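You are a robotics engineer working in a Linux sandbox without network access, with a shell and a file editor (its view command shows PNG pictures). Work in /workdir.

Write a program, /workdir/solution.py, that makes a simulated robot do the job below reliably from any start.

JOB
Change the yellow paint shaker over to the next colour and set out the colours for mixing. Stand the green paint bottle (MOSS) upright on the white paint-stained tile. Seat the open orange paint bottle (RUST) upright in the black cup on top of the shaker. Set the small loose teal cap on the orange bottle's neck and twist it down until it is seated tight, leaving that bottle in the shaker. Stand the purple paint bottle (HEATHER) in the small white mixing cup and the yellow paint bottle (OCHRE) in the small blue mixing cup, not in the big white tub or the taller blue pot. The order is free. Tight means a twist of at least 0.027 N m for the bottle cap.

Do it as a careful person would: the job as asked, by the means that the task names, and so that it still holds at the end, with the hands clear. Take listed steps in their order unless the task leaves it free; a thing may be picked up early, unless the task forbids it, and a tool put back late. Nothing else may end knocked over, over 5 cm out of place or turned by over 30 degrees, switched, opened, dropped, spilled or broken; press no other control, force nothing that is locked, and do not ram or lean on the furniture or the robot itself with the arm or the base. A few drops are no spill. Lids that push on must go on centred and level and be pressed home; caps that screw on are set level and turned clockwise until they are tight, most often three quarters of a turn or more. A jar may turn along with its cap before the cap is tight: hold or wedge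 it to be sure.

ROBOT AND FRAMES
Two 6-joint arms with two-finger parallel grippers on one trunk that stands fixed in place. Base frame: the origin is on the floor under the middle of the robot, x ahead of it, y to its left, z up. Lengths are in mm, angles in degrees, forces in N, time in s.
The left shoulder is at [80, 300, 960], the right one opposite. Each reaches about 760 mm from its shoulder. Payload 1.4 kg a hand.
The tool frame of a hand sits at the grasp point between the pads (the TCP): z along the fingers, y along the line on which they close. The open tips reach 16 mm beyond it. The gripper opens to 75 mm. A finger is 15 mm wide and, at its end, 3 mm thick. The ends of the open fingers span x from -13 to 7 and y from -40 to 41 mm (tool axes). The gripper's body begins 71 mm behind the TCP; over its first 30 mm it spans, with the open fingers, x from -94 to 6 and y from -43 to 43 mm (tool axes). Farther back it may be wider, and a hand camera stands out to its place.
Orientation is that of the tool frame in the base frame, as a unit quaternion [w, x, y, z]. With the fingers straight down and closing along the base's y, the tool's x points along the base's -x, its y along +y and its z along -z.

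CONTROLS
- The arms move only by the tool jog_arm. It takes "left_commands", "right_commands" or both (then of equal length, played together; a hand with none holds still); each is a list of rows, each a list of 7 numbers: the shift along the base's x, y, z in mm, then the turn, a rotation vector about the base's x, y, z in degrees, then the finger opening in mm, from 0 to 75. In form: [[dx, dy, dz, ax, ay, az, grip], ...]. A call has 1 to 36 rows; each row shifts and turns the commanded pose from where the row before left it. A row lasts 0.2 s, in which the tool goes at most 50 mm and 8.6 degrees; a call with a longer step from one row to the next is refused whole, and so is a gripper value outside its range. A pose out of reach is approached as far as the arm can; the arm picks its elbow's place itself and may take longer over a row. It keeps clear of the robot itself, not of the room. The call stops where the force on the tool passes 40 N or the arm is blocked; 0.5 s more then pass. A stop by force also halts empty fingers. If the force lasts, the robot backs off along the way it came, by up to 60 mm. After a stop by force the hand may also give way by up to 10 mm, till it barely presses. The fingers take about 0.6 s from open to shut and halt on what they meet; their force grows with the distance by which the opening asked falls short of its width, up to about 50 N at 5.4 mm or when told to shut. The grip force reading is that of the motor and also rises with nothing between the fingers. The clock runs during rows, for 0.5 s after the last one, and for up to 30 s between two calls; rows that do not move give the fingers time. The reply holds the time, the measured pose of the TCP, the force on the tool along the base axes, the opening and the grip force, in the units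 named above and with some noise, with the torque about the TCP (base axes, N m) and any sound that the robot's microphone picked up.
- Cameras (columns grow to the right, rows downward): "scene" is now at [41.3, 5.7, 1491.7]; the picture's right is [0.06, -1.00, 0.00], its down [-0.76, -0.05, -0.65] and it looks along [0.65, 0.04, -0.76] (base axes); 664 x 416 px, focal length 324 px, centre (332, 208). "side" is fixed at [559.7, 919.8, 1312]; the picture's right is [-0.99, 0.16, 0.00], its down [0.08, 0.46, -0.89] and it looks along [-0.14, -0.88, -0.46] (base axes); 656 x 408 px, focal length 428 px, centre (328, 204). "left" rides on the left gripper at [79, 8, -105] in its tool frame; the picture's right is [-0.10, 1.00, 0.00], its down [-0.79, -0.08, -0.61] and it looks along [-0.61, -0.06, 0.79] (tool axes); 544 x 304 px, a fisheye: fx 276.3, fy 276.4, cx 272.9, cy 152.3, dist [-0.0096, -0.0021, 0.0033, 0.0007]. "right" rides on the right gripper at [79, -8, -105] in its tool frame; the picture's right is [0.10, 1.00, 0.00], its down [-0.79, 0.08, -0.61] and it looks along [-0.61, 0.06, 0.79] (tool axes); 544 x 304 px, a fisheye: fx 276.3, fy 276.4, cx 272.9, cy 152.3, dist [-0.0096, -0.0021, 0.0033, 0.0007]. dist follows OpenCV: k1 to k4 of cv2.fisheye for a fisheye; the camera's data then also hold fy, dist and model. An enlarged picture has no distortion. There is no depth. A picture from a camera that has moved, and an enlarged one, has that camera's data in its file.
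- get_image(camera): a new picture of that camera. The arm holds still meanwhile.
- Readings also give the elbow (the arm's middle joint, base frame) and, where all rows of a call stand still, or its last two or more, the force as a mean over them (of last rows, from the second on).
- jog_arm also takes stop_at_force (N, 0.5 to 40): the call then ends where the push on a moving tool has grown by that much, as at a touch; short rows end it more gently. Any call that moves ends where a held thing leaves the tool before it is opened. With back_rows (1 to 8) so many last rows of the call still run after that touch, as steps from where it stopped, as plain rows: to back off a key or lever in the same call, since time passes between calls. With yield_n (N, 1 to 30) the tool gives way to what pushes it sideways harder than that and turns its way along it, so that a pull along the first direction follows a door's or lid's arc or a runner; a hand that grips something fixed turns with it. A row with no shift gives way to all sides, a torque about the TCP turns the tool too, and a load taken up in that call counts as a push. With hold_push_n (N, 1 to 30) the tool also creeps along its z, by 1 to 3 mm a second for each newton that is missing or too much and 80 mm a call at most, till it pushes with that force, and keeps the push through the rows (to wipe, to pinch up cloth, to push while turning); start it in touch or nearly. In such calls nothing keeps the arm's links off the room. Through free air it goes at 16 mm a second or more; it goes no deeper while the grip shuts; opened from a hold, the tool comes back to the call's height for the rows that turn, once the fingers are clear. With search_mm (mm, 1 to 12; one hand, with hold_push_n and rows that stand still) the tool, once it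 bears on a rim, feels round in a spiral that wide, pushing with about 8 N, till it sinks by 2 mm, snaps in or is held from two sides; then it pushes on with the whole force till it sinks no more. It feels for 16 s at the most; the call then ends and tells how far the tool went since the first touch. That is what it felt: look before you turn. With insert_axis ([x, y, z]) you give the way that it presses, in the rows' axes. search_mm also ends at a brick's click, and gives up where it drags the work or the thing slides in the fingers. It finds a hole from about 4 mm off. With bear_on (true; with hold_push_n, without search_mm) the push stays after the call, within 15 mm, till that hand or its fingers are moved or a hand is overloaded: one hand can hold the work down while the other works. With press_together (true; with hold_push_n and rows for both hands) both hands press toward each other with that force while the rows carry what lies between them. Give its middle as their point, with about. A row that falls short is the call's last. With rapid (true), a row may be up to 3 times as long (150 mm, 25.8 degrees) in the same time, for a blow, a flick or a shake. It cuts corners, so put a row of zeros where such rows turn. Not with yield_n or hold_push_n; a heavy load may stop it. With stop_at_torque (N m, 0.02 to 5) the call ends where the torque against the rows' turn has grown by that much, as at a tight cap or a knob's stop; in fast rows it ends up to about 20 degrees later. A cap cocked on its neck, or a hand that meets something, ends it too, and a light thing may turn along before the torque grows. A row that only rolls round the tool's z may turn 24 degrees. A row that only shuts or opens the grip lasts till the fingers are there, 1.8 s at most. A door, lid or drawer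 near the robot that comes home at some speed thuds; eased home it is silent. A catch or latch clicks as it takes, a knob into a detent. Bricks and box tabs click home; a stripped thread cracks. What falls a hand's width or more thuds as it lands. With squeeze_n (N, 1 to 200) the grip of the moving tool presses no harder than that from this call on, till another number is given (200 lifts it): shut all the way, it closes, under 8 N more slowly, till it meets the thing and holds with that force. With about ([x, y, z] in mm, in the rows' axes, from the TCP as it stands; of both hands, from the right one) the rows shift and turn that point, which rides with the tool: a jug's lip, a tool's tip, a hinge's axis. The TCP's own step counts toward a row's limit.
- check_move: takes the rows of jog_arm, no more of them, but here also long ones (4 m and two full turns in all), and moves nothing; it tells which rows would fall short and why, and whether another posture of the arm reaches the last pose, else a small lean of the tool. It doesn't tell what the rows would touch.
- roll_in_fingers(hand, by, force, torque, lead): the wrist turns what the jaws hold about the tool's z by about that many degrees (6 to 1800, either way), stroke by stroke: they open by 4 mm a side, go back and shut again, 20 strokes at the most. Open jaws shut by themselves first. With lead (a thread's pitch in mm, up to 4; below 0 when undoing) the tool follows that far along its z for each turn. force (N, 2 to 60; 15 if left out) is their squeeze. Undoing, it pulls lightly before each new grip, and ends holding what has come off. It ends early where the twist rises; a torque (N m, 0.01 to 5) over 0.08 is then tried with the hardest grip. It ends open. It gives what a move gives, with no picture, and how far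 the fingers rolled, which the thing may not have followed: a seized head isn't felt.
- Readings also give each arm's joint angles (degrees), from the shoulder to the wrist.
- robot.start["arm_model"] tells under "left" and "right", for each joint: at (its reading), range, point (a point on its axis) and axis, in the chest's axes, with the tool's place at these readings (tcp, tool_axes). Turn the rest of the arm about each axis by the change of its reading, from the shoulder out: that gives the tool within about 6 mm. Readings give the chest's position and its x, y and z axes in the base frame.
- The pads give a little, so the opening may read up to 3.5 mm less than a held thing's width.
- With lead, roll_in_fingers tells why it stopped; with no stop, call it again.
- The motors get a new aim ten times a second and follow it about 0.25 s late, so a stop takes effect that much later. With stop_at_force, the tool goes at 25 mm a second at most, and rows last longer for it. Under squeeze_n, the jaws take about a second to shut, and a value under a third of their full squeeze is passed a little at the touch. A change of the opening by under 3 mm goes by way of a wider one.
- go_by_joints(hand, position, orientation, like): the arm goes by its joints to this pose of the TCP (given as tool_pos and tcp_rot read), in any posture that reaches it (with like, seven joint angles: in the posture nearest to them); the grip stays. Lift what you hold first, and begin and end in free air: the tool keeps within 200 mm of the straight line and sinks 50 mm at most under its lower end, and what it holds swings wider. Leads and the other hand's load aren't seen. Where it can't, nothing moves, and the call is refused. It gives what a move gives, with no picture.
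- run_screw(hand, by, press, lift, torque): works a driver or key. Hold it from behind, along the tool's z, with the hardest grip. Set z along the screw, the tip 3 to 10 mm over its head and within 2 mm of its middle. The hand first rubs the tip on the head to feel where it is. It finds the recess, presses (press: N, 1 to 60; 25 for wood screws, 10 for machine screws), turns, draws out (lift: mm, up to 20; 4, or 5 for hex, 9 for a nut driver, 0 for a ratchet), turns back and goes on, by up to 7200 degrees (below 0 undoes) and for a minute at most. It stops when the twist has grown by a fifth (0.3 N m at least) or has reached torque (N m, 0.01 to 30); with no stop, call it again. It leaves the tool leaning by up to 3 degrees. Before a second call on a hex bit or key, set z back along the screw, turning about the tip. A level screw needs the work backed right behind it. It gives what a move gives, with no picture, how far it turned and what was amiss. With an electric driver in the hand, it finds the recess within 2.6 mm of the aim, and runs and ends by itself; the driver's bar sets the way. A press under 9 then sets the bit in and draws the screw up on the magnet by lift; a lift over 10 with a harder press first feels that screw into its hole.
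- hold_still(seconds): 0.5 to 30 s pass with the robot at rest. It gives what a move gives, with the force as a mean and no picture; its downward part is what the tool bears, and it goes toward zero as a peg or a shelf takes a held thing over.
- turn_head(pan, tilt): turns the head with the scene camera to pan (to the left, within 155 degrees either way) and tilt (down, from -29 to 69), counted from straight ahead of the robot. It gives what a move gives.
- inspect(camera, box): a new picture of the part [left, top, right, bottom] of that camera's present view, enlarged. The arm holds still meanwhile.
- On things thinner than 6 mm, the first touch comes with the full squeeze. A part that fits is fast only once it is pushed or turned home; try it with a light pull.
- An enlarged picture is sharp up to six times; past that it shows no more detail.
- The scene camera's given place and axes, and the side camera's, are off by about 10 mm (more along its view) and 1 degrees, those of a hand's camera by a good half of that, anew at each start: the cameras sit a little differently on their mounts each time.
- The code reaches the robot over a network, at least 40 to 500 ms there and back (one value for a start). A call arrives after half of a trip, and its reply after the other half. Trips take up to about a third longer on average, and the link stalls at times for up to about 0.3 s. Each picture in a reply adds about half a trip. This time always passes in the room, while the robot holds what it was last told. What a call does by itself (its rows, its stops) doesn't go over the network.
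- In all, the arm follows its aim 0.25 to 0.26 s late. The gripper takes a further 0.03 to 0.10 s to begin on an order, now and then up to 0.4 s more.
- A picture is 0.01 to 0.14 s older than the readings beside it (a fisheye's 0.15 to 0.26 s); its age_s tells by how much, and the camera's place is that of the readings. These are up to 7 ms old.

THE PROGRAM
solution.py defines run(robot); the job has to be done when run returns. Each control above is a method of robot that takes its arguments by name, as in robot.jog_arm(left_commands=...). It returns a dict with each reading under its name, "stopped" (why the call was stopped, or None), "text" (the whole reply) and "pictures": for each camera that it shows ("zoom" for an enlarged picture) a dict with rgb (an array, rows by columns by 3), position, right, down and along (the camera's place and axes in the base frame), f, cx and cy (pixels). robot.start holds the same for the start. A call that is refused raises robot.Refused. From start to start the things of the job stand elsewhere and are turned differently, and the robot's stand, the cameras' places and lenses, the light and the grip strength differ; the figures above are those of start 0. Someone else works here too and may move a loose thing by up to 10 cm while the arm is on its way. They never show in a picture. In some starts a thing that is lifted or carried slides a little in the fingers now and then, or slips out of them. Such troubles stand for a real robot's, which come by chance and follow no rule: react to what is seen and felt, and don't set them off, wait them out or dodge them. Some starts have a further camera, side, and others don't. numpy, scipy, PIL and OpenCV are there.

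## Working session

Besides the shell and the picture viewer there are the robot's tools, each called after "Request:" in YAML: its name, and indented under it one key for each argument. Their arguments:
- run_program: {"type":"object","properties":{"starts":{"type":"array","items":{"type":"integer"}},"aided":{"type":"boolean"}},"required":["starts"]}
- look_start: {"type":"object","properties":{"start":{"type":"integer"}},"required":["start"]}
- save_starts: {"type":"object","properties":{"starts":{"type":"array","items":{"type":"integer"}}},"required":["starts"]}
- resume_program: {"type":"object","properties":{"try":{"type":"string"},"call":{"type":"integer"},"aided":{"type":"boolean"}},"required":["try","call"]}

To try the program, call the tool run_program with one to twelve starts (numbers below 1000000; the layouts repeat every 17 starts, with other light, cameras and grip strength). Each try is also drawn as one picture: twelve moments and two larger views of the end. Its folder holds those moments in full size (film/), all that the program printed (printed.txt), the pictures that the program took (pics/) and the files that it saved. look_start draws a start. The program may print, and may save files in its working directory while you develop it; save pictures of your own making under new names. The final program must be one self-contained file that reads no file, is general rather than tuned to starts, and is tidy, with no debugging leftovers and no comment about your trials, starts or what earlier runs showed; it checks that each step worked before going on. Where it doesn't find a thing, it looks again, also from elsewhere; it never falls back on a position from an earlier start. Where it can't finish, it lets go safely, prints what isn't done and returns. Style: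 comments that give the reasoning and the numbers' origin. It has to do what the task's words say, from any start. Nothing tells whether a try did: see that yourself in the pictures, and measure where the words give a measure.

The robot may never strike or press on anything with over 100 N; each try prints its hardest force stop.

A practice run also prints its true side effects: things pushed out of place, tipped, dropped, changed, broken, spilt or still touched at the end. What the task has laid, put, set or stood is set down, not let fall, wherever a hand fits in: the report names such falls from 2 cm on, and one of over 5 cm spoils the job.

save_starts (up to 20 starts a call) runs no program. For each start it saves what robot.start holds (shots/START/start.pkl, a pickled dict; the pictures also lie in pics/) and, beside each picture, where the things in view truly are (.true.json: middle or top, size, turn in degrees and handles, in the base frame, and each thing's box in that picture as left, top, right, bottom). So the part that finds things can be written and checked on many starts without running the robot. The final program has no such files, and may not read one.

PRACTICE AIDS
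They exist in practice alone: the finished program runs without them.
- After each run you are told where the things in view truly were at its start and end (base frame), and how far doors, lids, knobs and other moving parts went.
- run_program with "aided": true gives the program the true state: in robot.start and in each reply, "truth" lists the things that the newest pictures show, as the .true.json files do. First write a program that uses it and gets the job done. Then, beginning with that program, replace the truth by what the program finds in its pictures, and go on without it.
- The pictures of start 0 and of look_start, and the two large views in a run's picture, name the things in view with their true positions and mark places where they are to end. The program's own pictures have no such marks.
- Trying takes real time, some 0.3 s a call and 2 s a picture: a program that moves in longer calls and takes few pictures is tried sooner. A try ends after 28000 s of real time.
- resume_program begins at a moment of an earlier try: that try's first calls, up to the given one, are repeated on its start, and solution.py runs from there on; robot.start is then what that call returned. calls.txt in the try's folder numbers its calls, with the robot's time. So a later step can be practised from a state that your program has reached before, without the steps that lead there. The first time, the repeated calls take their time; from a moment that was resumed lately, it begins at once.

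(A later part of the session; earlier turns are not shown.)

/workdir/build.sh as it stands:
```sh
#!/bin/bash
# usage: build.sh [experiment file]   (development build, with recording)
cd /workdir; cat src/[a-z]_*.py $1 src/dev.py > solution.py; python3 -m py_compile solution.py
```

Request:
run_program:
  starts: [9011,9012,9013,9014,9015,9016]
  aided: true

```text
start 9011: the program ran to its end; ended at 13 s after 6 calls; force stops 0; side effects: none; picture: runs/025_start9011/film.png
truly, at the start (base frame, mm): paint bottle middle [520.0, 150.0, 900.0], turned -90.0 degrees; palette tile middle [436.0, 447.0, 803.0], turned 161.0 degrees; paint bottle middle [539.0, 321.0, 834.0], turned -29.0 degrees; paint shaker cup top [520.0, 150.0, 866.0], turned -90.0 degrees; paint bottle middle [480.0, -400.0, 834.0], turned -90.0 degrees; mixing cup middle [563.0, -339.0, 821.0], turned 23.0 degrees; paint bottle middle [480.0, -260.0, 834.0], turned -90.0 degrees; mixing cup middle [517.0, -118.0, 821.0], turned 35.0 degrees; bottle cap middle [480.0, -260.0, 863.0], turned -90.0 degrees; bottle cap middle [460.0, 250.0, 811.0], turned -90.0 degrees; bottle cap middle [520.0, 150.0, 929.0], turned -90.0 degrees; bottle cap middle [480.0, -400.0, 863.0], turned -90.0 degrees; shaker cup middle [520.0, 150.0, 865.0], slid to -0.0 (shut 0.0, open 4.0); paint shaker middle [520.0, 150.0, 828.0], turned -90.0 degrees
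truly, at the end (base frame, mm): paint bottle middle [520.0, 150.0, 900.0], turned -90.0 degrees; palette tile middle [436.0, 447.0, 803.0], turned 161.0 degrees; paint bottle middle [539.0, 321.0, 834.0], turned -29.0 degrees; paint shaker cup top [520.0, 150.0, 866.0], turned -90.0 degrees; paint bottle middle [480.0, -400.0, 834.0], turned -90.0 degrees; mixing cup middle [563.0, -339.0, 821.0], turned 23.0 degrees; paint bottle middle [480.0, -260.0, 834.0], turned -90.0 degrees; mixing cup middle [517.0, -118.0, 821.0], turned 35.0 degrees; bottle cap middle [480.0, -400.0, 863.0], turned -90.0 degrees
truly, parts that move: shaker cup slides from 0 (shut) to 4 (open) mm: -0 at the start, -0 to -0 on the way, -0 at the end
Cannot go on: print() got an unexpected keyword argument 'file'.
Not done: stand the green bottle on the tile; seat the orange bottle in the shaker; stand the purple bottle in the white cup; stand the yellow bottle in the blue cup.

start 9012: the program ran to its end; ended at 13 s after 6 calls; force stops 0; side effects: none; picture: runs/025_start9012/film.png
truly, at the start (base frame, mm): paint bottle middle [520.0, 150.0, 900.0], turned -90.0 degrees; palette tile middle [506.0, 383.0, 803.0], turned 147.0 degrees; paint bottle middle [497.0, 242.0, 834.0], turned 173.0 degrees; paint shaker cup top [520.0, 150.0, 866.0], turned -90.0 degrees; paint bottle middle [480.0, -400.0, 834.0], turned -90.0 degrees; mixing cup middle [525.0, -458.0, 821.0], turned 7.0 degrees; paint bottle middle [480.0, -260.0, 834.0], turned -90.0 degrees; mixing cup middle [567.0, -119.0, 821.0], turned 49.0 degrees; bottle cap middle [480.0, -260.0, 863.0], turned -90.0 degrees; bottle cap middle [460.0, 250.0, 811.0], turned -90.0 degrees; bottle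 cap middle [520.0, 150.0, 929.0], turned -90.0 degrees; shaker cup middle [520.0, 150.0, 865.0], slid to -0.0 (shut 0.0, open 4.0); paint shaker middle [520.0, 150.0, 828.0], turned -90.0 degrees; bottle cap middle [480.0, -400.0, 863.0], turned -90.0 degrees
truly, at the end (base frame, mm): paint bottle middle [520.0, 150.0, 900.0], turned -90.0 degrees; palette tile middle [506.0, 383.0, 803.0], turned 147.0 degrees; paint bottle middle [497.0, 242.0, 834.0], turned 173.0 degrees; paint shaker cup top [520.0, 150.0, 866.0], turned -90.0 degrees; paint bottle middle [480.0, -400.0, 834.0], turned -90.0 degrees; mixing cup middle [525.0, -458.0, 821.0], turned 7.0 degrees; paint bottle middle [480.0, -260.0, 834.0], turned -90.0 degrees; mixing cup middle [567.0, -119.0, 821.0], turned 49.0 degrees; bottle cap middle [480.0, -400.0, 863.0], turned -90.0 degrees
truly, parts that move: shaker cup slides from 0 (shut) to 4 (open) mm: -0 at the start, -0 to -0 on the way, -0 at the end
Cannot go on: print() got an unexpected keyword argument 'file'.
Not done: stand the green bottle on the tile; seat the orange bottle in the shaker; stand the purple bottle in the white cup; stand the yellow bottle in the blue cup.

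start 9013: the program ran to its end; ended at 13 s after 6 calls; force stops 0; side effects: none; picture: runs/025_start9013/film.png
truly, at the start (base frame, mm): paint bottle middle [520.0, 150.0, 900.0], turned -90.0 degrees; palette tile middle [479.0, 389.0, 803.0], turned -90.0 degrees; paint bottle middle [555.0, 286.0, 834.0], turned 98.0 degrees; paint shaker cup top [520.0, 150.0, 866.0], turned -90.0 degrees; paint bottle middle [480.0, -400.0, 834.0], turned -90.0 degrees; mixing cup middle [581.0, -397.0, 821.0], turned -69.0 degrees; paint bottle middle [480.0, -260.0, 834.0], turned -90.0 degrees; mixing cup middle [720.0, -229.0, 821.0], turned -42.0 degrees; bottle cap middle [480.0, -260.0, 863.0], turned -90.0 degrees; bottle cap middle [480.0, -400.0, 863.0], turned -90.0 degrees; bottle cap middle [460.0, 250.0, 811.0], turned -90.0 degrees; bottle cap middle [520.0, 150.0, 929.0], turned -90.0 degrees; shaker cup middle [520.0, 150.0, 865.0], slid to -0.0 (shut 0.0, open 4.0); paint shaker middle [520.0, 150.0, 828.0], turned -90.0 degrees
truly, at the end (base frame, mm): paint bottle middle [520.0, 150.0, 900.0], turned -90.0 degrees; palette tile middle [479.0, 389.0, 803.0], turned -90.0 degrees; paint bottle middle [555.0, 286.0, 834.0], turned 98.0 degrees; paint shaker cup top [520.0, 150.0, 866.0], turned -90.0 degrees; paint bottle middle [480.0, -400.0, 834.0], turned -90.0 degrees; mixing cup middle [581.0, -397.0, 821.0], turned -69.0 degrees; paint bottle middle [480.0, -260.0, 834.0], turned -90.0 degrees; mixing cup middle [720.0, -229.0, 821.0], turned -42.0 degrees; bottle cap middle [480.0, -400.0, 863.0], turned -90.0 degrees
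truly, parts that move: shaker cup slides from 0 (shut) to 4 (open) mm: -0 at the start, -0 to -0 on the way, -0 at the end
Cannot go on: print() got an unexpected keyword argument 'file'.
Not done: stand the green bottle on the tile; seat the orange bottle in the shaker; stand the purple bottle in the white cup; stand the yellow bottle in the blue cup.

start 9014: the program ran to its end; ended at 13 s after 6 calls; force stops 0; side effects: none; picture: runs/025_start9014/film.png
truly, at the start (base frame, mm): paint bottle middle [520.0, 200.0, 900.0], turned -90.0 degrees; palette tile middle [506.0, 527.0, 803.0], turned -151.0 degrees; paint bottle middle [552.0, 292.0, 834.0], turned 168.0 degrees; paint shaker cup top [520.0, 200.0, 866.0], turned -90.0 degrees; paint bottle middle [480.0, -350.0, 834.0], turned -90.0 degrees; mixing cup middle [596.0, -343.0, 821.0], turned -58.0 degrees; paint bottle middle [480.0, -210.0, 834.0], turned -90.0 degrees; mixing cup middle [471.0, -88.0, 821.0], turned 97.0 degrees; bottle cap middle [480.0, -210.0, 863.0], turned -90.0 degrees; bottle cap middle [460.0, 300.0, 811.0], turned -90.0 degrees; bottle cap middle [480.0, -350.0, 863.0], turned -90.0 degrees; bottle cap middle [520.0, 200.0, 929.0], turned -90.0 degrees; shaker cup middle [520.0, 200.0, 865.0], slid to -0.0 (shut 0.0, open 4.0); paint shaker middle [520.0, 200.0, 828.0], turned -90.0 degrees
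truly, at the end (base frame, mm): paint bottle middle [520.0, 200.0, 900.0], turned -90.0 degrees; palette tile middle [506.0, 527.0, 803.0], turned -151.0 degrees; paint bottle middle [552.0, 292.0, 834.0], turned 168.0 degrees; paint shaker cup top [520.0, 200.0, 866.0], turned -90.0 degrees; paint bottle middle [480.0, -350.0, 834.0], turned -90.0 degrees; mixing cup middle [596.0, -343.0, 821.0], turned -58.0 degrees; paint bottle middle [480.0, -210.0, 834.0], turned -90.0 degrees; mixing cup middle [471.0, -88.0, 821.0], turned 97.0 degrees; bottle cap middle [480.0, -350.0, 863.0], turned -90.0 degrees
truly, parts that move: shaker cup slides from 0 (shut) to 4 (open) mm: -0 at the start, -0 to -0 on the way, -0 at the end
Cannot go on: print() got an unexpected keyword argument 'file'.
Not done: stand the green bottle on the tile; seat the orange bottle in the shaker; stand the purple bottle in the white cup; stand the yellow bottle in the blue cup.

start 9015: the program ran to its end; ended at 12 s after 6 calls; force stops 0; side effects: none; picture: runs/025_start9015/film.png
truly, at the start (base frame, mm): paint bottle middle [520.0, 200.0, 900.0], turned -90.0 degrees; palette tile middle [531.0, 476.0, 803.0], turned -162.0 degrees; paint bottle middle [582.0, 313.0, 834.0], turned -118.0 degrees; paint shaker cup top [520.0, 200.0, 866.0], turned -90.0 degrees; paint bottle middle [480.0, -350.0, 834.0], turned -90.0 degrees; mixing cup middle [701.0, -294.0, 821.0], turned -134.0 degrees; paint bottle middle [480.0, -210.0, 834.0], turned -90.0 degrees; mixing cup middle [607.0, -288.0, 821.0], turned 36.0 degrees; bottle cap middle [480.0, -350.0, 863.0], turned -90.0 degrees; bottle cap middle [480.0, -210.0, 863.0], turned -90.0 degrees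; bottle cap middle [460.0, 300.0, 811.0], turned -90.0 degrees; bottle cap middle [520.0, 200.0, 929.0], turned -90.0 degrees; shaker cup middle [520.0, 200.0, 865.0], slid to -0.0 (shut 0.0, open 4.0); paint shaker middle [520.0, 200.0, 828.0], turned -90.0 degrees
truly, at the end (base frame, mm): paint bottle middle [520.0, 200.0, 900.0], turned -90.0 degrees; palette tile middle [531.0, 476.0, 803.0], turned -162.0 degrees; paint bottle middle [582.0, 313.0, 834.0], turned -118.0 degrees; paint shaker cup top [520.0, 200.0, 866.0], turned -90.0 degrees; paint bottle middle [480.0, -350.0, 834.0], turned -90.0 degrees; mixing cup middle [701.0, -294.0, 821.0], turned -134.0 degrees; paint bottle middle [480.0, -210.0, 834.0], turned -90.0 degrees; mixing cup middle [607.0, -288.0, 821.0], turned 36.0 degrees
truly, parts that move: shaker cup slides from 0 (shut) to 4 (open) mm: -0 at the start, -0 to -0 on the way, -0 at the end
Cannot go on: print() got an unexpected keyword argument 'file'.
Not done: stand the green bottle on the tile; seat the orange bottle in the shaker; stand the purple bottle in the white cup; stand the yellow bottle in the blue cup.

start 9016: the program ran to its end; ended at 13 s after 6 calls; force stops 0; side effects: none; picture: runs/025_start9016/film.png
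truly, at the start (base frame, mm): paint bottle middle [520.0, 150.0, 900.0], turned -90.0 degrees; palette tile middle [408.0, 390.0, 803.0], turned -174.0 degrees; paint bottle middle [519.0, 243.0, 834.0], turned 17.0 degrees; paint shaker cup top [520.0, 150.0, 866.0], turned -90.0 degrees; paint bottle middle [480.0, -400.0, 834.0], turned -90.0 degrees; mixing cup middle [642.0, -384.0, 821.0], turned -77.0 degrees; paint bottle middle [480.0, -260.0, 834.0], turned -90.0 degrees; mixing cup middle [594.0, -219.0, 821.0], turned -31.0 degrees; bottle cap middle [460.0, 250.0, 811.0], turned -90.0 degrees; bottle cap middle [520.0, 150.0, 929.0], turned -90.0 degrees; shaker cup middle [520.0, 150.0, 865.0], slid to -0.0 (shut 0.0, open 4.0); bottle cap middle [480.0, -260.0, 863.0], turned -90.0 degrees; paint shaker middle [520.0, 150.0, 828.0], turned -90.0 degrees; bottle cap middle [480.0, -400.0, 863.0], turned -90.0 degrees
truly, at the end (base frame, mm): paint bottle middle [520.0, 150.0, 900.0], turned -90.0 degrees; palette tile middle [408.0, 390.0, 803.0], turned -174.0 degrees; paint bottle middle [519.0, 243.0, 834.0], turned 17.0 degrees; paint shaker cup top [520.0, 150.0, 866.0], turned -90.0 degrees; paint bottle middle [480.0, -400.0, 834.0], turned -90.0 degrees; mixing cup middle [642.0, -384.0, 821.0], turned -77.0 degrees; paint bottle middle [480.0, -260.0, 834.0], turned -90.0 degrees; mixing cup middle [594.0, -219.0, 821.0], turned -31.0 degrees; bottle cap middle [480.0, -400.0, 863.0], turned -90.0 degrees
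truly, parts that move: shaker cup slides from 0 (shut) to 4 (open) mm: -0 at the start, -0 to -0 on the way, -0 at the end
Cannot go on: print() got an unexpected keyword argument 'file'.
Not done: stand the green bottle on the tile; seat the orange bottle in the shaker; stand the purple bottle in the white cup; stand the yellow bottle in the blue cup.
```

```bash
cd /workdir && sed -i '/^_print = print/,$d' exp_drop2.py && tail -4 exp_drop2.py && ./build.sh exp_drop2.py && rm -rf runs/025_*
```

```text
_init = Job.__init__
def _init2(self, robot):
    _init(self, robot); del self.steps[2:4]
Job.__init__ = _init2
```

Request:
run_program:
  starts: [9011,9012,9013,9014,9015,9016]
  aided: true

```text
start 9011: the program ran to its end; ended at 538 s after 326 calls; force stops 0; side effects: paint rust/cap tipped; paint rust/cap on the floor; picture: runs/026_start9011/film.png
truly, at the start (base frame, mm): paint bottle middle [520.0, 150.0, 900.0], turned -90.0 degrees; palette tile middle [436.0, 447.0, 803.0], turned 161.0 degrees; paint bottle middle [539.0, 321.0, 834.0], turned -29.0 degrees; paint shaker cup top [520.0, 150.0, 866.0], turned -90.0 degrees; paint bottle middle [480.0, -400.0, 834.0], turned -90.0 degrees; mixing cup middle [563.0, -339.0, 821.0], turned 23.0 degrees; paint bottle middle [480.0, -260.0, 834.0], turned -90.0 degrees; mixing cup middle [517.0, -118.0, 821.0], turned 35.0 degrees; bottle cap middle [480.0, -260.0, 863.0], turned -90.0 degrees; bottle cap middle [460.0, 250.0, 811.0], turned -90.0 degrees; bottle cap middle [520.0, 150.0, 929.0], turned -90.0 degrees; bottle cap middle [480.0, -400.0, 863.0], turned -90.0 degrees; shaker cup middle [520.0, 150.0, 865.0], slid to -0.0 (shut 0.0, open 4.0); paint shaker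 middle [520.0, 150.0, 828.0], turned -90.0 degrees
truly, at the end (base frame, mm): paint bottle middle [436.0, 448.0, 841.0], turned -28.0 degrees; palette tile middle [436.0, 447.0, 803.0], turned 161.0 degrees; paint bottle middle [518.0, 150.0, 900.0], turned -49.0 degrees; paint shaker cup top [520.0, 150.0, 866.0], turned -90.0 degrees; paint bottle middle [559.0, -340.0, 838.0], turned -48.0 degrees; mixing cup middle [563.0, -339.0, 821.0], turned 23.0 degrees; paint bottle middle [520.0, -109.0, 838.0], turned -95.0 degrees; mixing cup middle [519.0, -109.0, 821.0], turned 26.0 degrees; bottle cap middle [436.0, 448.0, 870.0], turned -28.0 degrees
truly, parts that move: shaker cup slides from 0 (shut) to 4 (open) mm: -0 at the start, -0 to -0 on the way, -0 at the end; top bench drawer unit drawer slides from 0 (shut) to 475 (open) mm: 0 at the start, 0 to 0 on the way, 0 at the end; second bench drawer unit drawer slides from 0 (shut) to 475 (open) mm: 0 at the start, 0 to 0 on the way, 0 at the end
Setback while trying to stand the green bottle on the tile: DROP.
Setback while trying to stand the purple bottle in the white cup: DROP.
Setback while trying to stand the yellow bottle in the blue cup: DROP.
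The job is done.

start 9012: the program ran to its end; ended at 699 s after 366 calls; force stops 0; side effects: paint moss/cap was dropped, not set down; picture: runs/026_start9012/film.png
truly, at the start (base frame, mm): paint bottle middle [520.0, 150.0, 900.0], turned -90.0 degrees; palette tile middle [506.0, 383.0, 803.0], turned 147.0 degrees; paint bottle middle [497.0, 242.0, 834.0], turned 173.0 degrees; paint shaker cup top [520.0, 150.0, 866.0], turned -90.0 degrees; paint bottle middle [480.0, -400.0, 834.0], turned -90.0 degrees; mixing cup middle [525.0, -458.0, 821.0], turned 7.0 degrees; paint bottle middle [480.0, -260.0, 834.0], turned -90.0 degrees; mixing cup middle [567.0, -119.0, 821.0], turned 49.0 degrees; bottle cap middle [480.0, -260.0, 863.0], turned -90.0 degrees; bottle cap middle [460.0, 250.0, 811.0], turned -90.0 degrees; bottle cap middle [520.0, 150.0, 929.0], turned -90.0 degrees; shaker cup middle [520.0, 150.0, 865.0], slid to -0.0 (shut 0.0, open 4.0); paint shaker middle [520.0, 150.0, 828.0], turned -90.0 degrees; bottle cap middle [480.0, -400.0, 863.0], turned -90.0 degrees
truly, at the end (base frame, mm): paint bottle middle [503.0, 382.0, 841.0], turned 164.0 degrees; palette tile middle [506.0, 383.0, 803.0], turned 147.0 degrees; paint bottle middle [518.0, 150.0, 900.0], turned 163.0 degrees; paint shaker cup top [520.0, 150.0, 866.0], turned -90.0 degrees; paint bottle middle [521.0, -457.0, 838.0], turned -43.0 degrees; mixing cup middle [525.0, -459.0, 821.0], turned 7.0 degrees; paint bottle middle [537.0, -122.0, 813.0], turned 8.0 degrees; mixing cup middle [569.0, -119.0, 821.0], turned 49.0 degrees; bottle cap middle [521.0, -457.0, 867.0], turned -43.0 degrees; bottle cap middle [503.0, 382.0, 870.0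], turned 164.0 degrees
truly, parts that move: shaker cup slides from 0 (shut) to 4 (open) mm: -0 at the start, -0 to -0 on the way, -0 at the end; second bench drawer unit drawer slides from 0 (shut) to 475 (open) mm: 0 at the start, 0 to 0 on the way, 0 at the end
Setback while trying to stand the green bottle on the tile: DROP.
Setback while trying to stand the green bottle on the tile: the green bottle rolled away as the jaws closed.
Setback while trying to stand the purple bottle in the white cup: DROP.
Setback while trying to stand the yellow bottle in the blue cup: DROP.
Setback while trying to stand the yellow bottle in the blue cup: the right arm stopped in row 11 (right hand): the held thing left the tool; the commanded pose is now the measured one.
Setback while trying to stand the yellow bottle in the blue cup: no hand can take the yellow bottle from where it is to the blue cup.
Setback while trying to stand the yellow bottle in the blue cup: no hand can take the yellow bottle from where it is to the blue cup.
Setback while trying to stand the yellow bottle in the blue cup: no hand can take the yellow bottle from where it is to the blue cup.
Setback while trying to stand the yellow bottle in the blue cup: no hand can take the yellow bottle from where it is to the blue cup.
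Setback while trying to stand the yellow bottle in the blue cup: no hand can take the yellow bottle from where it is to the blue cup.
Setback while trying to stand the yellow bottle in the blue cup: no hand can take the yellow bottle from where it is to the blue cup.
Not done: stand the yellow bottle in the blue cup.

start 9013: the program ran to its end; ended at 550 s after 369 calls; force stops 0; side effects: none; picture: runs/026_start9013/film.png
truly, at the start (base frame, mm): paint bottle middle [520.0, 150.0, 900.0], turned -90.0 degrees; palette tile middle [479.0, 389.0, 803.0], turned -90.0 degrees; paint bottle middle [555.0, 286.0, 834.0], turned 98.0 degrees; paint shaker cup top [520.0, 150.0, 866.0], turned -90.0 degrees; paint bottle middle [480.0, -400.0, 834.0], turned -90.0 degrees; mixing cup middle [581.0, -397.0, 821.0], turned -69.0 degrees; paint bottle middle [480.0, -260.0, 834.0], turned -90.0 degrees; mixing cup middle [720.0, -229.0, 821.0], turned -42.0 degrees; bottle cap middle [480.0, -260.0, 863.0], turned -90.0 degrees; bottle cap middle [480.0, -400.0, 863.0], turned -90.0 degrees; bottle cap middle [460.0, 250.0, 811.0], turned -90.0 degrees; bottle cap middle [520.0, 150.0, 929.0], turned -90.0 degrees; shaker cup middle [520.0, 150.0, 865.0], slid to -0.0 (shut 0.0, open 4.0); paint shaker middle [520.0, 150.0, 828.0], turned -90.0 degrees
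truly, at the end (base frame, mm): paint bottle middle [479.0, 388.0, 841.0], turned -58.0 degrees; palette tile middle [479.0, 389.0, 803.0], turned -90.0 degrees; paint bottle middle [520.0, 149.0, 900.0], turned 79.0 degrees; paint shaker cup top [520.0, 150.0, 866.0], turned -90.0 degrees; paint bottle middle [580.0, -398.0, 838.0], turned 144.0 degrees; mixing cup middle [581.0, -397.0, 821.0], turned -69.0 degrees; paint bottle middle [720.0, -229.0, 838.0], turned -71.0 degrees; mixing cup middle [720.0, -229.0, 821.0], turned -42.0 degrees; bottle cap middle [479.0, 388.0, 870.0], turned -58.0 degrees
truly, parts that move: shaker cup slides from 0 (shut) to 4 (open) mm: -0 at the start, -0 to -0 on the way, -0 at the end; second bench drawer unit drawer slides from 0 (shut) to 475 (open) mm: 0 at the start, 0 to 0 on the way, 0 at the end
Setback while trying to stand the green bottle on the tile: DROP.
Setback while trying to stand the purple bottle in the white cup: DROP.
Setback while trying to stand the yellow bottle in the blue cup: DROP.
The job is done.

start 9014: the program ran to its end; ended at 406 s after 265 calls; force stops 0; side effects: paint moss/cap was dropped, not set down; picture: runs/026_start9014/film.png
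truly, at the start (base frame, mm): paint bottle middle [520.0, 200.0, 900.0], turned -90.0 degrees; palette tile middle [506.0, 527.0, 803.0], turned -151.0 degrees; paint bottle middle [552.0, 292.0, 834.0], turned 168.0 degrees; paint shaker cup top [520.0, 200.0, 866.0], turned -90.0 degrees; paint bottle middle [480.0, -350.0, 834.0], turned -90.0 degrees; mixing cup middle [596.0, -343.0, 821.0], turned -58.0 degrees; paint bottle middle [480.0, -210.0, 834.0], turned -90.0 degrees; mixing cup middle [471.0, -88.0, 821.0], turned 97.0 degrees; bottle cap middle [480.0, -210.0, 863.0], turned -90.0 degrees; bottle cap middle [460.0, 300.0, 811.0], turned -90.0 degrees; bottle cap middle [480.0, -350.0, 863.0], turned -90.0 degrees; bottle cap middle [520.0, 200.0, 929.0], turned -90.0 degrees; shaker cup middle [520.0, 200.0, 865.0], slid to -0.0 (shut 0.0, open 4.0); paint shaker middle [520.0, 200.0, 828.0], turned -90.0 degrees
truly, at the end (base frame, mm): paint bottle middle [505.0, 526.0, 841.0], turned 178.0 degrees; palette tile middle [506.0, 527.0, 803.0], turned -151.0 degrees; paint bottle middle [518.0, 201.0, 900.0], turned 168.0 degrees; paint shaker cup top [520.0, 200.0, 866.0], turned -90.0 degrees; paint bottle middle [594.0, -342.0, 838.0], turned 26.0 degrees; mixing cup middle [596.0, -343.0, 821.0], turned -58.0 degrees; paint bottle middle [471.0, -90.0, 838.0], turned -81.0 degrees; mixing cup middle [471.0, -88.0, 821.0], turned 97.0 degrees; bottle cap middle [505.0, 526.0, 870.0], turned 178.0 degrees
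truly, parts that move: shaker cup slides from 0 (shut) to 4 (open) mm: -0 at the start, -0 to 0.1 on the way, -0 at the end; second bench drawer unit drawer slides from 0 (shut) to 475 (open) mm: 0 at the start, 0 to 0 on the way, 0 at the end
Setback while trying to stand the green bottle on the tile: DROP.
Setback while trying to stand the purple bottle in the white cup: DROP.
Setback while trying to stand the yellow bottle in the blue cup: DROP.
The job is done.

start 9015: the program ran to its end; ended at 388 s after 299 calls; force stops 0; side effects: none; picture: runs/026_start9015/film.png
truly, at the start (base frame, mm): paint bottle middle [520.0, 200.0, 900.0], turned -90.0 degrees; palette tile middle [531.0, 476.0, 803.0], turned -162.0 degrees; paint bottle middle [582.0, 313.0, 834.0], turned -118.0 degrees; paint shaker cup top [520.0, 200.0, 866.0], turned -90.0 degrees; paint bottle middle [480.0, -350.0, 834.0], turned -90.0 degrees; mixing cup middle [701.0, -294.0, 821.0], turned -134.0 degrees; paint bottle middle [480.0, -210.0, 834.0], turned -90.0 degrees; mixing cup middle [607.0, -288.0, 821.0], turned 36.0 degrees; bottle cap middle [480.0, -350.0, 863.0], turned -90.0 degrees; bottle cap middle [480.0, -210.0, 863.0], turned -90.0 degrees; bottle cap middle [460.0, 300.0, 811.0], turned -90.0 degrees; bottle cap middle [520.0, 200.0, 929.0], turned -90.0 degrees; shaker cup middle [520.0, 200.0, 865.0], slid to -0.0 (shut 0.0, open 4.0); paint shaker middle [520.0, 200.0, 828.0], turned -90.0 degrees
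truly, at the end (base frame, mm): paint bottle middle [530.0, 477.0, 841.0], turned 59.0 degrees; palette tile middle [531.0, 476.0, 803.0], turned -162.0 degrees; paint bottle middle [520.0, 201.0, 900.0], turned -128.0 degrees; paint shaker cup top [520.0, 200.0, 866.0], turned -90.0 degrees; paint bottle middle [697.0, -295.0, 838.0], turned -80.0 degrees; mixing cup middle [700.0, -295.0, 821.0], turned -135.0 degrees; paint bottle middle [605.0, -287.0, 838.0], turned -115.0 degrees; mixing cup middle [607.0, -288.0, 821.0], turned 36.0 degrees; bottle cap middle [530.0, 477.0, 870.0], turned 59.0 degrees
truly, parts that move: shaker cup slides from 0 (shut) to 4 (open) mm: -0 at the start, -0 to -0 on the way, -0 at the end; second bench drawer unit drawer slides from 0 (shut) to 475 (open) mm: 0 at the start, 0 to 0 on the way, 0 at the end
Setback while trying to stand the green bottle on the tile: DROP.
Setback while trying to stand the purple bottle in the white cup: DROP.
Setback while trying to stand the yellow bottle in the blue cup: DROP.
The job is done.

start 9016: the program ran to its end; ended at 418 s after 272 calls; force stops 0; side effects: none; picture: runs/026_start9016/film.png
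truly, at the start (base frame, mm): paint bottle middle [520.0, 150.0, 900.0], turned -90.0 degrees; palette tile middle [408.0, 390.0, 803.0], turned -174.0 degrees; paint bottle middle [519.0, 243.0, 834.0], turned 17.0 degrees; paint shaker cup top [520.0, 150.0, 866.0], turned -90.0 degrees; paint bottle middle [480.0, -400.0, 834.0], turned -90.0 degrees; mixing cup middle [642.0, -384.0, 821.0], turned -77.0 degrees; paint bottle middle [480.0, -260.0, 834.0], turned -90.0 degrees; mixing cup middle [594.0, -219.0, 821.0], turned -31.0 degrees; bottle cap middle [460.0, 250.0, 811.0], turned -90.0 degrees; bottle cap middle [520.0, 150.0, 929.0], turned -90.0 degrees; shaker cup middle [520.0, 150.0, 865.0], slid to -0.0 (shut 0.0, open 4.0); bottle cap middle [480.0, -260.0, 863.0], turned -90.0 degrees; paint shaker middle [520.0, 150.0, 828.0], turned -90.0 degrees; bottle cap middle [480.0, -400.0, 863.0], turned -90.0 degrees
truly, at the end (base frame, mm): paint bottle middle [406.0, 388.0, 841.0], turned -125.0 degrees; palette tile middle [408.0, 390.0, 803.0], turned -174.0 degrees; paint bottle middle [519.0, 151.0, 900.0], turned -63.0 degrees; paint shaker cup top [520.0, 150.0, 866.0], turned -90.0 degrees; paint bottle middle [638.0, -383.0, 838.0], turned -92.0 degrees; mixing cup middle [642.0, -384.0, 821.0], turned -76.0 degrees; paint bottle middle [593.0, -220.0, 838.0], turned -84.0 degrees; mixing cup middle [594.0, -219.0, 821.0], turned -30.0 degrees; bottle cap middle [406.0, 388.0, 870.0], turned -125.0 degrees
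truly, parts that move: shaker cup slides from 0 (shut) to 4 (open) mm: -0 at the start, -0 to -0 on the way, -0 at the end; second bench drawer unit drawer slides from 0 (shut) to 475 (open) mm: 0 at the start, 0 to 0 on the way, 0 at the end
Setback while trying to stand the green bottle on the tile: DROP.
Setback while trying to stand the green bottle on the tile: no hand can take the green bottle from where it is to the tile.
Setback while trying to stand the purple bottle in the white cup: DROP.
Setback while trying to stand the yellow bottle in the blue cup: DROP.
Setback while trying to stand the green bottle on the tile: the green bottle rolled away as the jaws closed.
The job is done.
```

```bash
cd /workdir && ls && ls runs | tail -20 && cat final.sh && wc -l src/*
```

```text
__pycache__
armfit.pkl
build.sh
cal006.pkl
calls.py
cupz.py
ed.py
ends.py
ev.py
exp
exp_drop.py
exp_drop2.py
exp_resume.py
final.sh
found008.pkl
inhand.pkl
lint.py
mont.py
n.sh
old
pic.py
pics
replay.py
runs
shots
slides.py
solution.py
src
start0
t_agree.py
t_cal.py
t_carry.py
t_col.py
t_conf.py
t_cov.py
t_data.py
t_dbg.py
t_dump.py
t_find.py
t_hull.py
t_hull2.py
t_inhand.py
t_job.py
t_joint.py
t_lie.py
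t_model.py
t_model2.py
t_plan.py
t_pred.py
t_prof.py
t_prof2.py
t_scale.py
t_settle.py
t_settle2.py
t_torque.py
t_trail.py
t_trail2.py
t_trail3.py
t_tw.py
t_two.py
t_why.py
t_why2.py
tr.py
truth.py
v
vw.py
world.py
022_start4057
022_start5075
022_start6093
022_start7111
022_start8129
023_start33
023_start9001
023_start9002
023_start9003
023_start9004
023_start9005
023_start9006
023_start9007
024_start9004
026_start9011
026_start9012
026_start9013
026_start9014
026_start9015
026_start9016
#!/bin/bash
# final build: no recorder, no trace lines
cd /workdir; cat src/[a-h]_*.py | grep -v '^ *trace(.*)$' > solution.py
python3 -m py_compile solution.py && echo compiled
grep -n 'trace\|pickle\|open(' solution.py
awk 'length > 120 {print FILENAME": "FNR": "length}' solution.py
wc -l solution.py
   124 src/a_geometry.py
   205 src/b_pictures.py
   314 src/c_shapes.py
   300 src/d_arm.py
    45 src/dev.py
   232 src/e_rig.py
   221 src/f_scene.py
   161 src/g_planner.py
   440 src/h_job.py
  2042 total
```

```bash
cd /workdir && for d in runs/026_*9014*; do echo $d; cat $d/notes.txt | cut -c1-220 | head -80; done; cat exp_drop2.py
```

```text
runs/026_start9014
[5 11s] TRUTH bottle[520,200,900]t0y-90 tile[506,527,803]t0y-151 bottle[552,292,834]t0y168 bottle[480,-350,834]t0y-90 cup[596,-343,821]t0y-58 bottle[480,-210,834]t0y-90 cup[471,-88,821]t0y97 cap[480,-350,863]t0y-90
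[15 16s] TRUTH cap[460,300,811]t0y-90 cap[520,200,929]t0y-90 shaker[520,200,828]t0y-90
[21 27s] TRUTH cap[480,-210,863]t0y-90
[30 48s] calibration shots left 6
[47 83s] calibration shots right 8
[47 83s] calibrated left [-1.05 0.22 0.64 3.67 -0.44 1.79 1.79 -5.09 6.91 -0.6 0.32 -0. -0.38 -0.92 -4.82 -0.04 -0.83 0. ]
[47 83s] calibrated right [ 1.52 0.62 0.88 1.25 1.6 -2.07 -3.45 6.03 2.34 -0.01 -0.7 0.05 0.48 1.01 -2.82 0.06 -1.3 0. ]
[47 83s] head [ 4.22 11.79 -7.9 -0.2 0.49 0.35] rms 1.00 tips [-1.06 -0.57 -0.23 1. 0.88 -0.43 -1.44 0.24]
[47 83s] seek shaker [0.65 0.8 1.58] (array([502.43, 204.62, 800. ]), 0)
[47 83s] seek tile [1.34 1.4 1.39 2. 2. ] (array([483.85, 530.08, 800. ]), 0)
[47 83s] seek white cup [0.91 0.92 0.8 1.05 1.64] (array([ 586.52, -335.27, 800. ]), 0)
[47 83s] seek blue cup [1.51] (array([457.74, -83.14, 800. ]), 0)
[47 83s] seek green bottle [1.43 1.61] (array([502.71, 204.75, 866. ]), 0)
[47 83s] seek purple bottle [0. 0.59 0.9 1.31 1.51] (array([ 471.02, -344.14, 800. ]), 0)
[47 83s] seek yellow bottle [1.46] (array([ 468.98, -204.54, 800. ]), 0)
[47 83s] seek orange bottle [0.63 0.61 0.74 1.45] (array([533.71, 297.06, 800. ]), 0)
[47 83s] seek cap [1.8] (array([441.59, 303.51, 800. ]), 0)
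[47 83s] STEP stand the green bottle on the tile
[47 83s] plan green bottle 0.43 ('left', (37, 6.5, 25, 15, 0, 0), 38, -10)
[47 83s] travel left 0 0
[50 96s] confirm green bottle 1.39 [-0.13 0.01 0. ] 0.00 0.89 col 0.97
[51 96s] reg left [0.31 0.17 1.27]
[51 96s] steer by green bottle 1.57 [-0.09 -0.03 -0.15] 0.36 0.93
[53 99s] reg left [ 0.07 -0.81 -0.56]
[53 99s] steer by green bottle 1.56 [-0.02 0.14 -0.12] 0.36 0.92
[57 107s] gripped green bottle [-2.09 -0.2 0.61] 24.30
[58 107s] TRUTH cap[520,201,929]t0y-90
[58 107s] in hand green bottle 1.48 [ 1.39 -0.61 -0.73] 0.31 24.30
[59 109s] carry [[501, 204, 92], [499, 233, 92], [498, 261, 82], [497, 289, 52], [495, 318, 52], [494, 346, 32], [492, 374, 32], [491, 403, 32], [490, 431, 32], [488, 459, 32], [486, 488, 32], [485, 516, 32]]
[59 109s] DROPPING green 2 30
[60 112s] SETBACK DROP
[63 118s] travel left 0 0
[65 122s] TRUTH bottle[503,302,813]t90y-155
[72 122s] confirm shaker 1.73 [0.11 0.06 0. ] 0.00 1.00 col 0.88
[72 122s] confirm tile 2.00 [-0.05 -0.05 0. ] 0.00 1.00 col 1.00
[72 122s] confirm white cup 1.61 [-0. 0.03 0. ] 0.00 1.00 col 0.99
[72 122s] confirm blue cup 1.51 [-0.01 0.03 0. ] 0.00 1.00 col 0.86
[72 122s] confirm purple bottle 1.54 [ 0.03 -0.01 0. ] 0.00 1.00 col 0.88
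[72 122s] confirm yellow bottle 1.48 [0.06 0.05 0. ] 0.00 1.00 col 0.80
[72 122s] confirm orange bottle 1.50 [-0.03 0.08 0. ] 0.00 1.00 col 0.89
[72 122s] confirm cap 1.80 [-0.02 -0. 0. ] 0.00 1.00 col 0.80
[72 122s] seek green bottle [0.92 0.86 1.68 1.67 1.67] (array([499.26, 275.73, 812.54]), 90)
[72 122s] STEP stand the green bottle on the tile
[72 122s] plan green bottle 3.98 ('left', (37, 6.5, 25, 15, 0, 0), 52, -65)
[72 122s] travel left 0 0
[75 132s] TRUTH cap[492,328,813]t90y-155
[75 132s] confirm green bottle 1.70 [-0.08 -0.03 0. ] 90.00 1.00 col 0.89
[76 132s] reg left [-0.28 0.53 -0.83]
[76 132s] steer by green bottle 1.77 [ 0.1 0.28 -0.06] 0.47 1.00
[78 135s] reg left [-0.3 0.02 -0.16]
[78 135s] steer by green bottle 1.79 [0.34 0.22 0. ] 0.01 1.00
[81 141s] gripped green bottle [ 0.99 -0.53 -0.57] 24.30
[82 141s] TRUTH bottle[503,302,812]t90y-155 cap[491,328,812]t90y-155
[82 141s] in hand green bottle 1.73 [ 0.3 0.2 -1.71] 0.23 24.30
[83 144s] carry [[497, 275, 65], [493, 301, 64], [489, 328, 43], [487, 358, 42], [485, 389, 41], [484, 423, 39], [484, 457, 37], [484, 493, 34], [484, 530, 31]]
[85 150s] TRUTH bottle[505,526,863]t4y177 cap[504,525,891]t4y177
[85 150s] confirm tile 1.98 [0. 0. 0.] 0.00 0.54 col 1.00
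[86 150s] reg left [ 0.46 -0.82 -0.03]
[86 150s] steer by tile 1.70 [ 0.18 -0.27 0.06] 0.97 1.00
[87 150s] in hand green bottle 1.66 [ 2.78 1.81 -0.33] 2.86 23.90
[89 154s] come to 24 [-1.34 -0.95 22.17]
[90 156s] come to 11 [-1.08 -0.86 9.5 ]
[91 156s] TRUTH bottle[504,526,851]t2y177 cap[503,526,879]t2y177
[91 156s] in hand green bottle 1.69 [ 0.29 0.13 -0.01] 0.49 23.90
[92 156s] reg left [-0.22 0.48 0.03]
[92 156s] steer by tile 1.57 [ 0.36 -0.14 0.57] 2.70 0.90
[94 159s] come to 4 [-0.8 -0.19 3.01]
[95 161s] come to 1 [-1.11 -0.6 0.4 ]
[97 165s] travel left 0 0
[99 169s] TRUTH bottle[505,526,841]t0y178 cap[505,526,870]t0y178
[106 169s] confirm shaker 1.75 [ 0.01 -0.01 0. ] 0.00 1.00 col 0.86
[106 169s] confirm tile 1.98 [-0.17 -0.11 0. ] 0.00 1.00 col 1.00
[106 169s] confirm white cup 1.57 [0.05 0.03 0. ] 0.00 1.00 col 1.00
[106 169s] confirm blue cup 1.51 [-0.01 0.01 0. ] 0.00 1.00 col 0.85
[106 169s] confirm green bottle 1.58 [-0.41 0.27 0. ] 0.00 1.00 col 0.83
[106 169s] confirm purple bottle 1.51 [0.02 0. 0. ] 0.00 1.00 col 0.88
[106 169s] confirm yellow bottle 1.46 [-0.05 -0.02 0. ] 0.00 1.00 col 0.79
[106 169s] confirm orange bottle 1.41 [-0.01 -0.04 0. ] 0.00 1.00 col 0.89
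[106 169s] confirm cap 1.79 [0.02 0.01 0. ] 0.00 1.00 col 0.79
[106 169s] STEP seat the orange bottle in the shaker

# dev experiment: let green fall over the shaker, and purple and yellow fall tilted
import os as _os
_rng = np.random.default_rng(int(_os.urandom(3).hex(), 16))
_todo = {"green", "purple", "yellow"}
_carry = Planner.carry
def _drop_carry(self, end):
    arm = self.arm; name = arm.load.name.split()[0]
    if name not in _todo: return _carry(self, end)
    _todo.discard(name); call = arm.rig.call
    def hacked(control, **k):
        key = arm.side + '_commands'
        if key not in k: return call(control, **k)
        rows = k[key]; n = int(_rng.integers(0, 4 if name == "green" else max(1, len(rows) // 2))); rows = rows[:n + 3]
        if name != "green":
            rows = rows[:n] + [[0, 0, 3, _s * 7, 0, 0, 0] for _s in [_rng.choice([-1, 1])] * 5] + [[0.0] * 7 for _ in range(3)]; n += 5
            rows = [[float(x) for x in r] for r in rows]
        for r in rows[n:]: r[6] = 45
        arm.rig.call = call; trace("DROPPING", name, n, len(k[key]))
        call(control, **{key: rows})
        P = arm.read_pose(arm.aim)
        for r in rows: P = make_pose(P[:3, 3] + r[:3], turn(r[3:6]) @ P[:3, :3])
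        arm.aim = arm.read_angles(P); arm.opening = 45; arm.load = None
        raise Setback("DROP")
    arm.rig.call = hacked
    _carry(self, end)
Planner.carry = _drop_carry
_init = Job.__init__
def _init2(self, robot):
    _init(self, robot); del self.steps[2:4]
Job.__init__ = _init2
```

```bash
cd /workdir && ./final.sh; python3 lint.py; cp solution.py old/final_027.py; md5sum solution.py
```

```text
compiled
1978 solution.py
unused def run 1970
unused local hides eye
unused local face eye
1302b83e0145fa67d5756ed71a31d40c  solution.py
```

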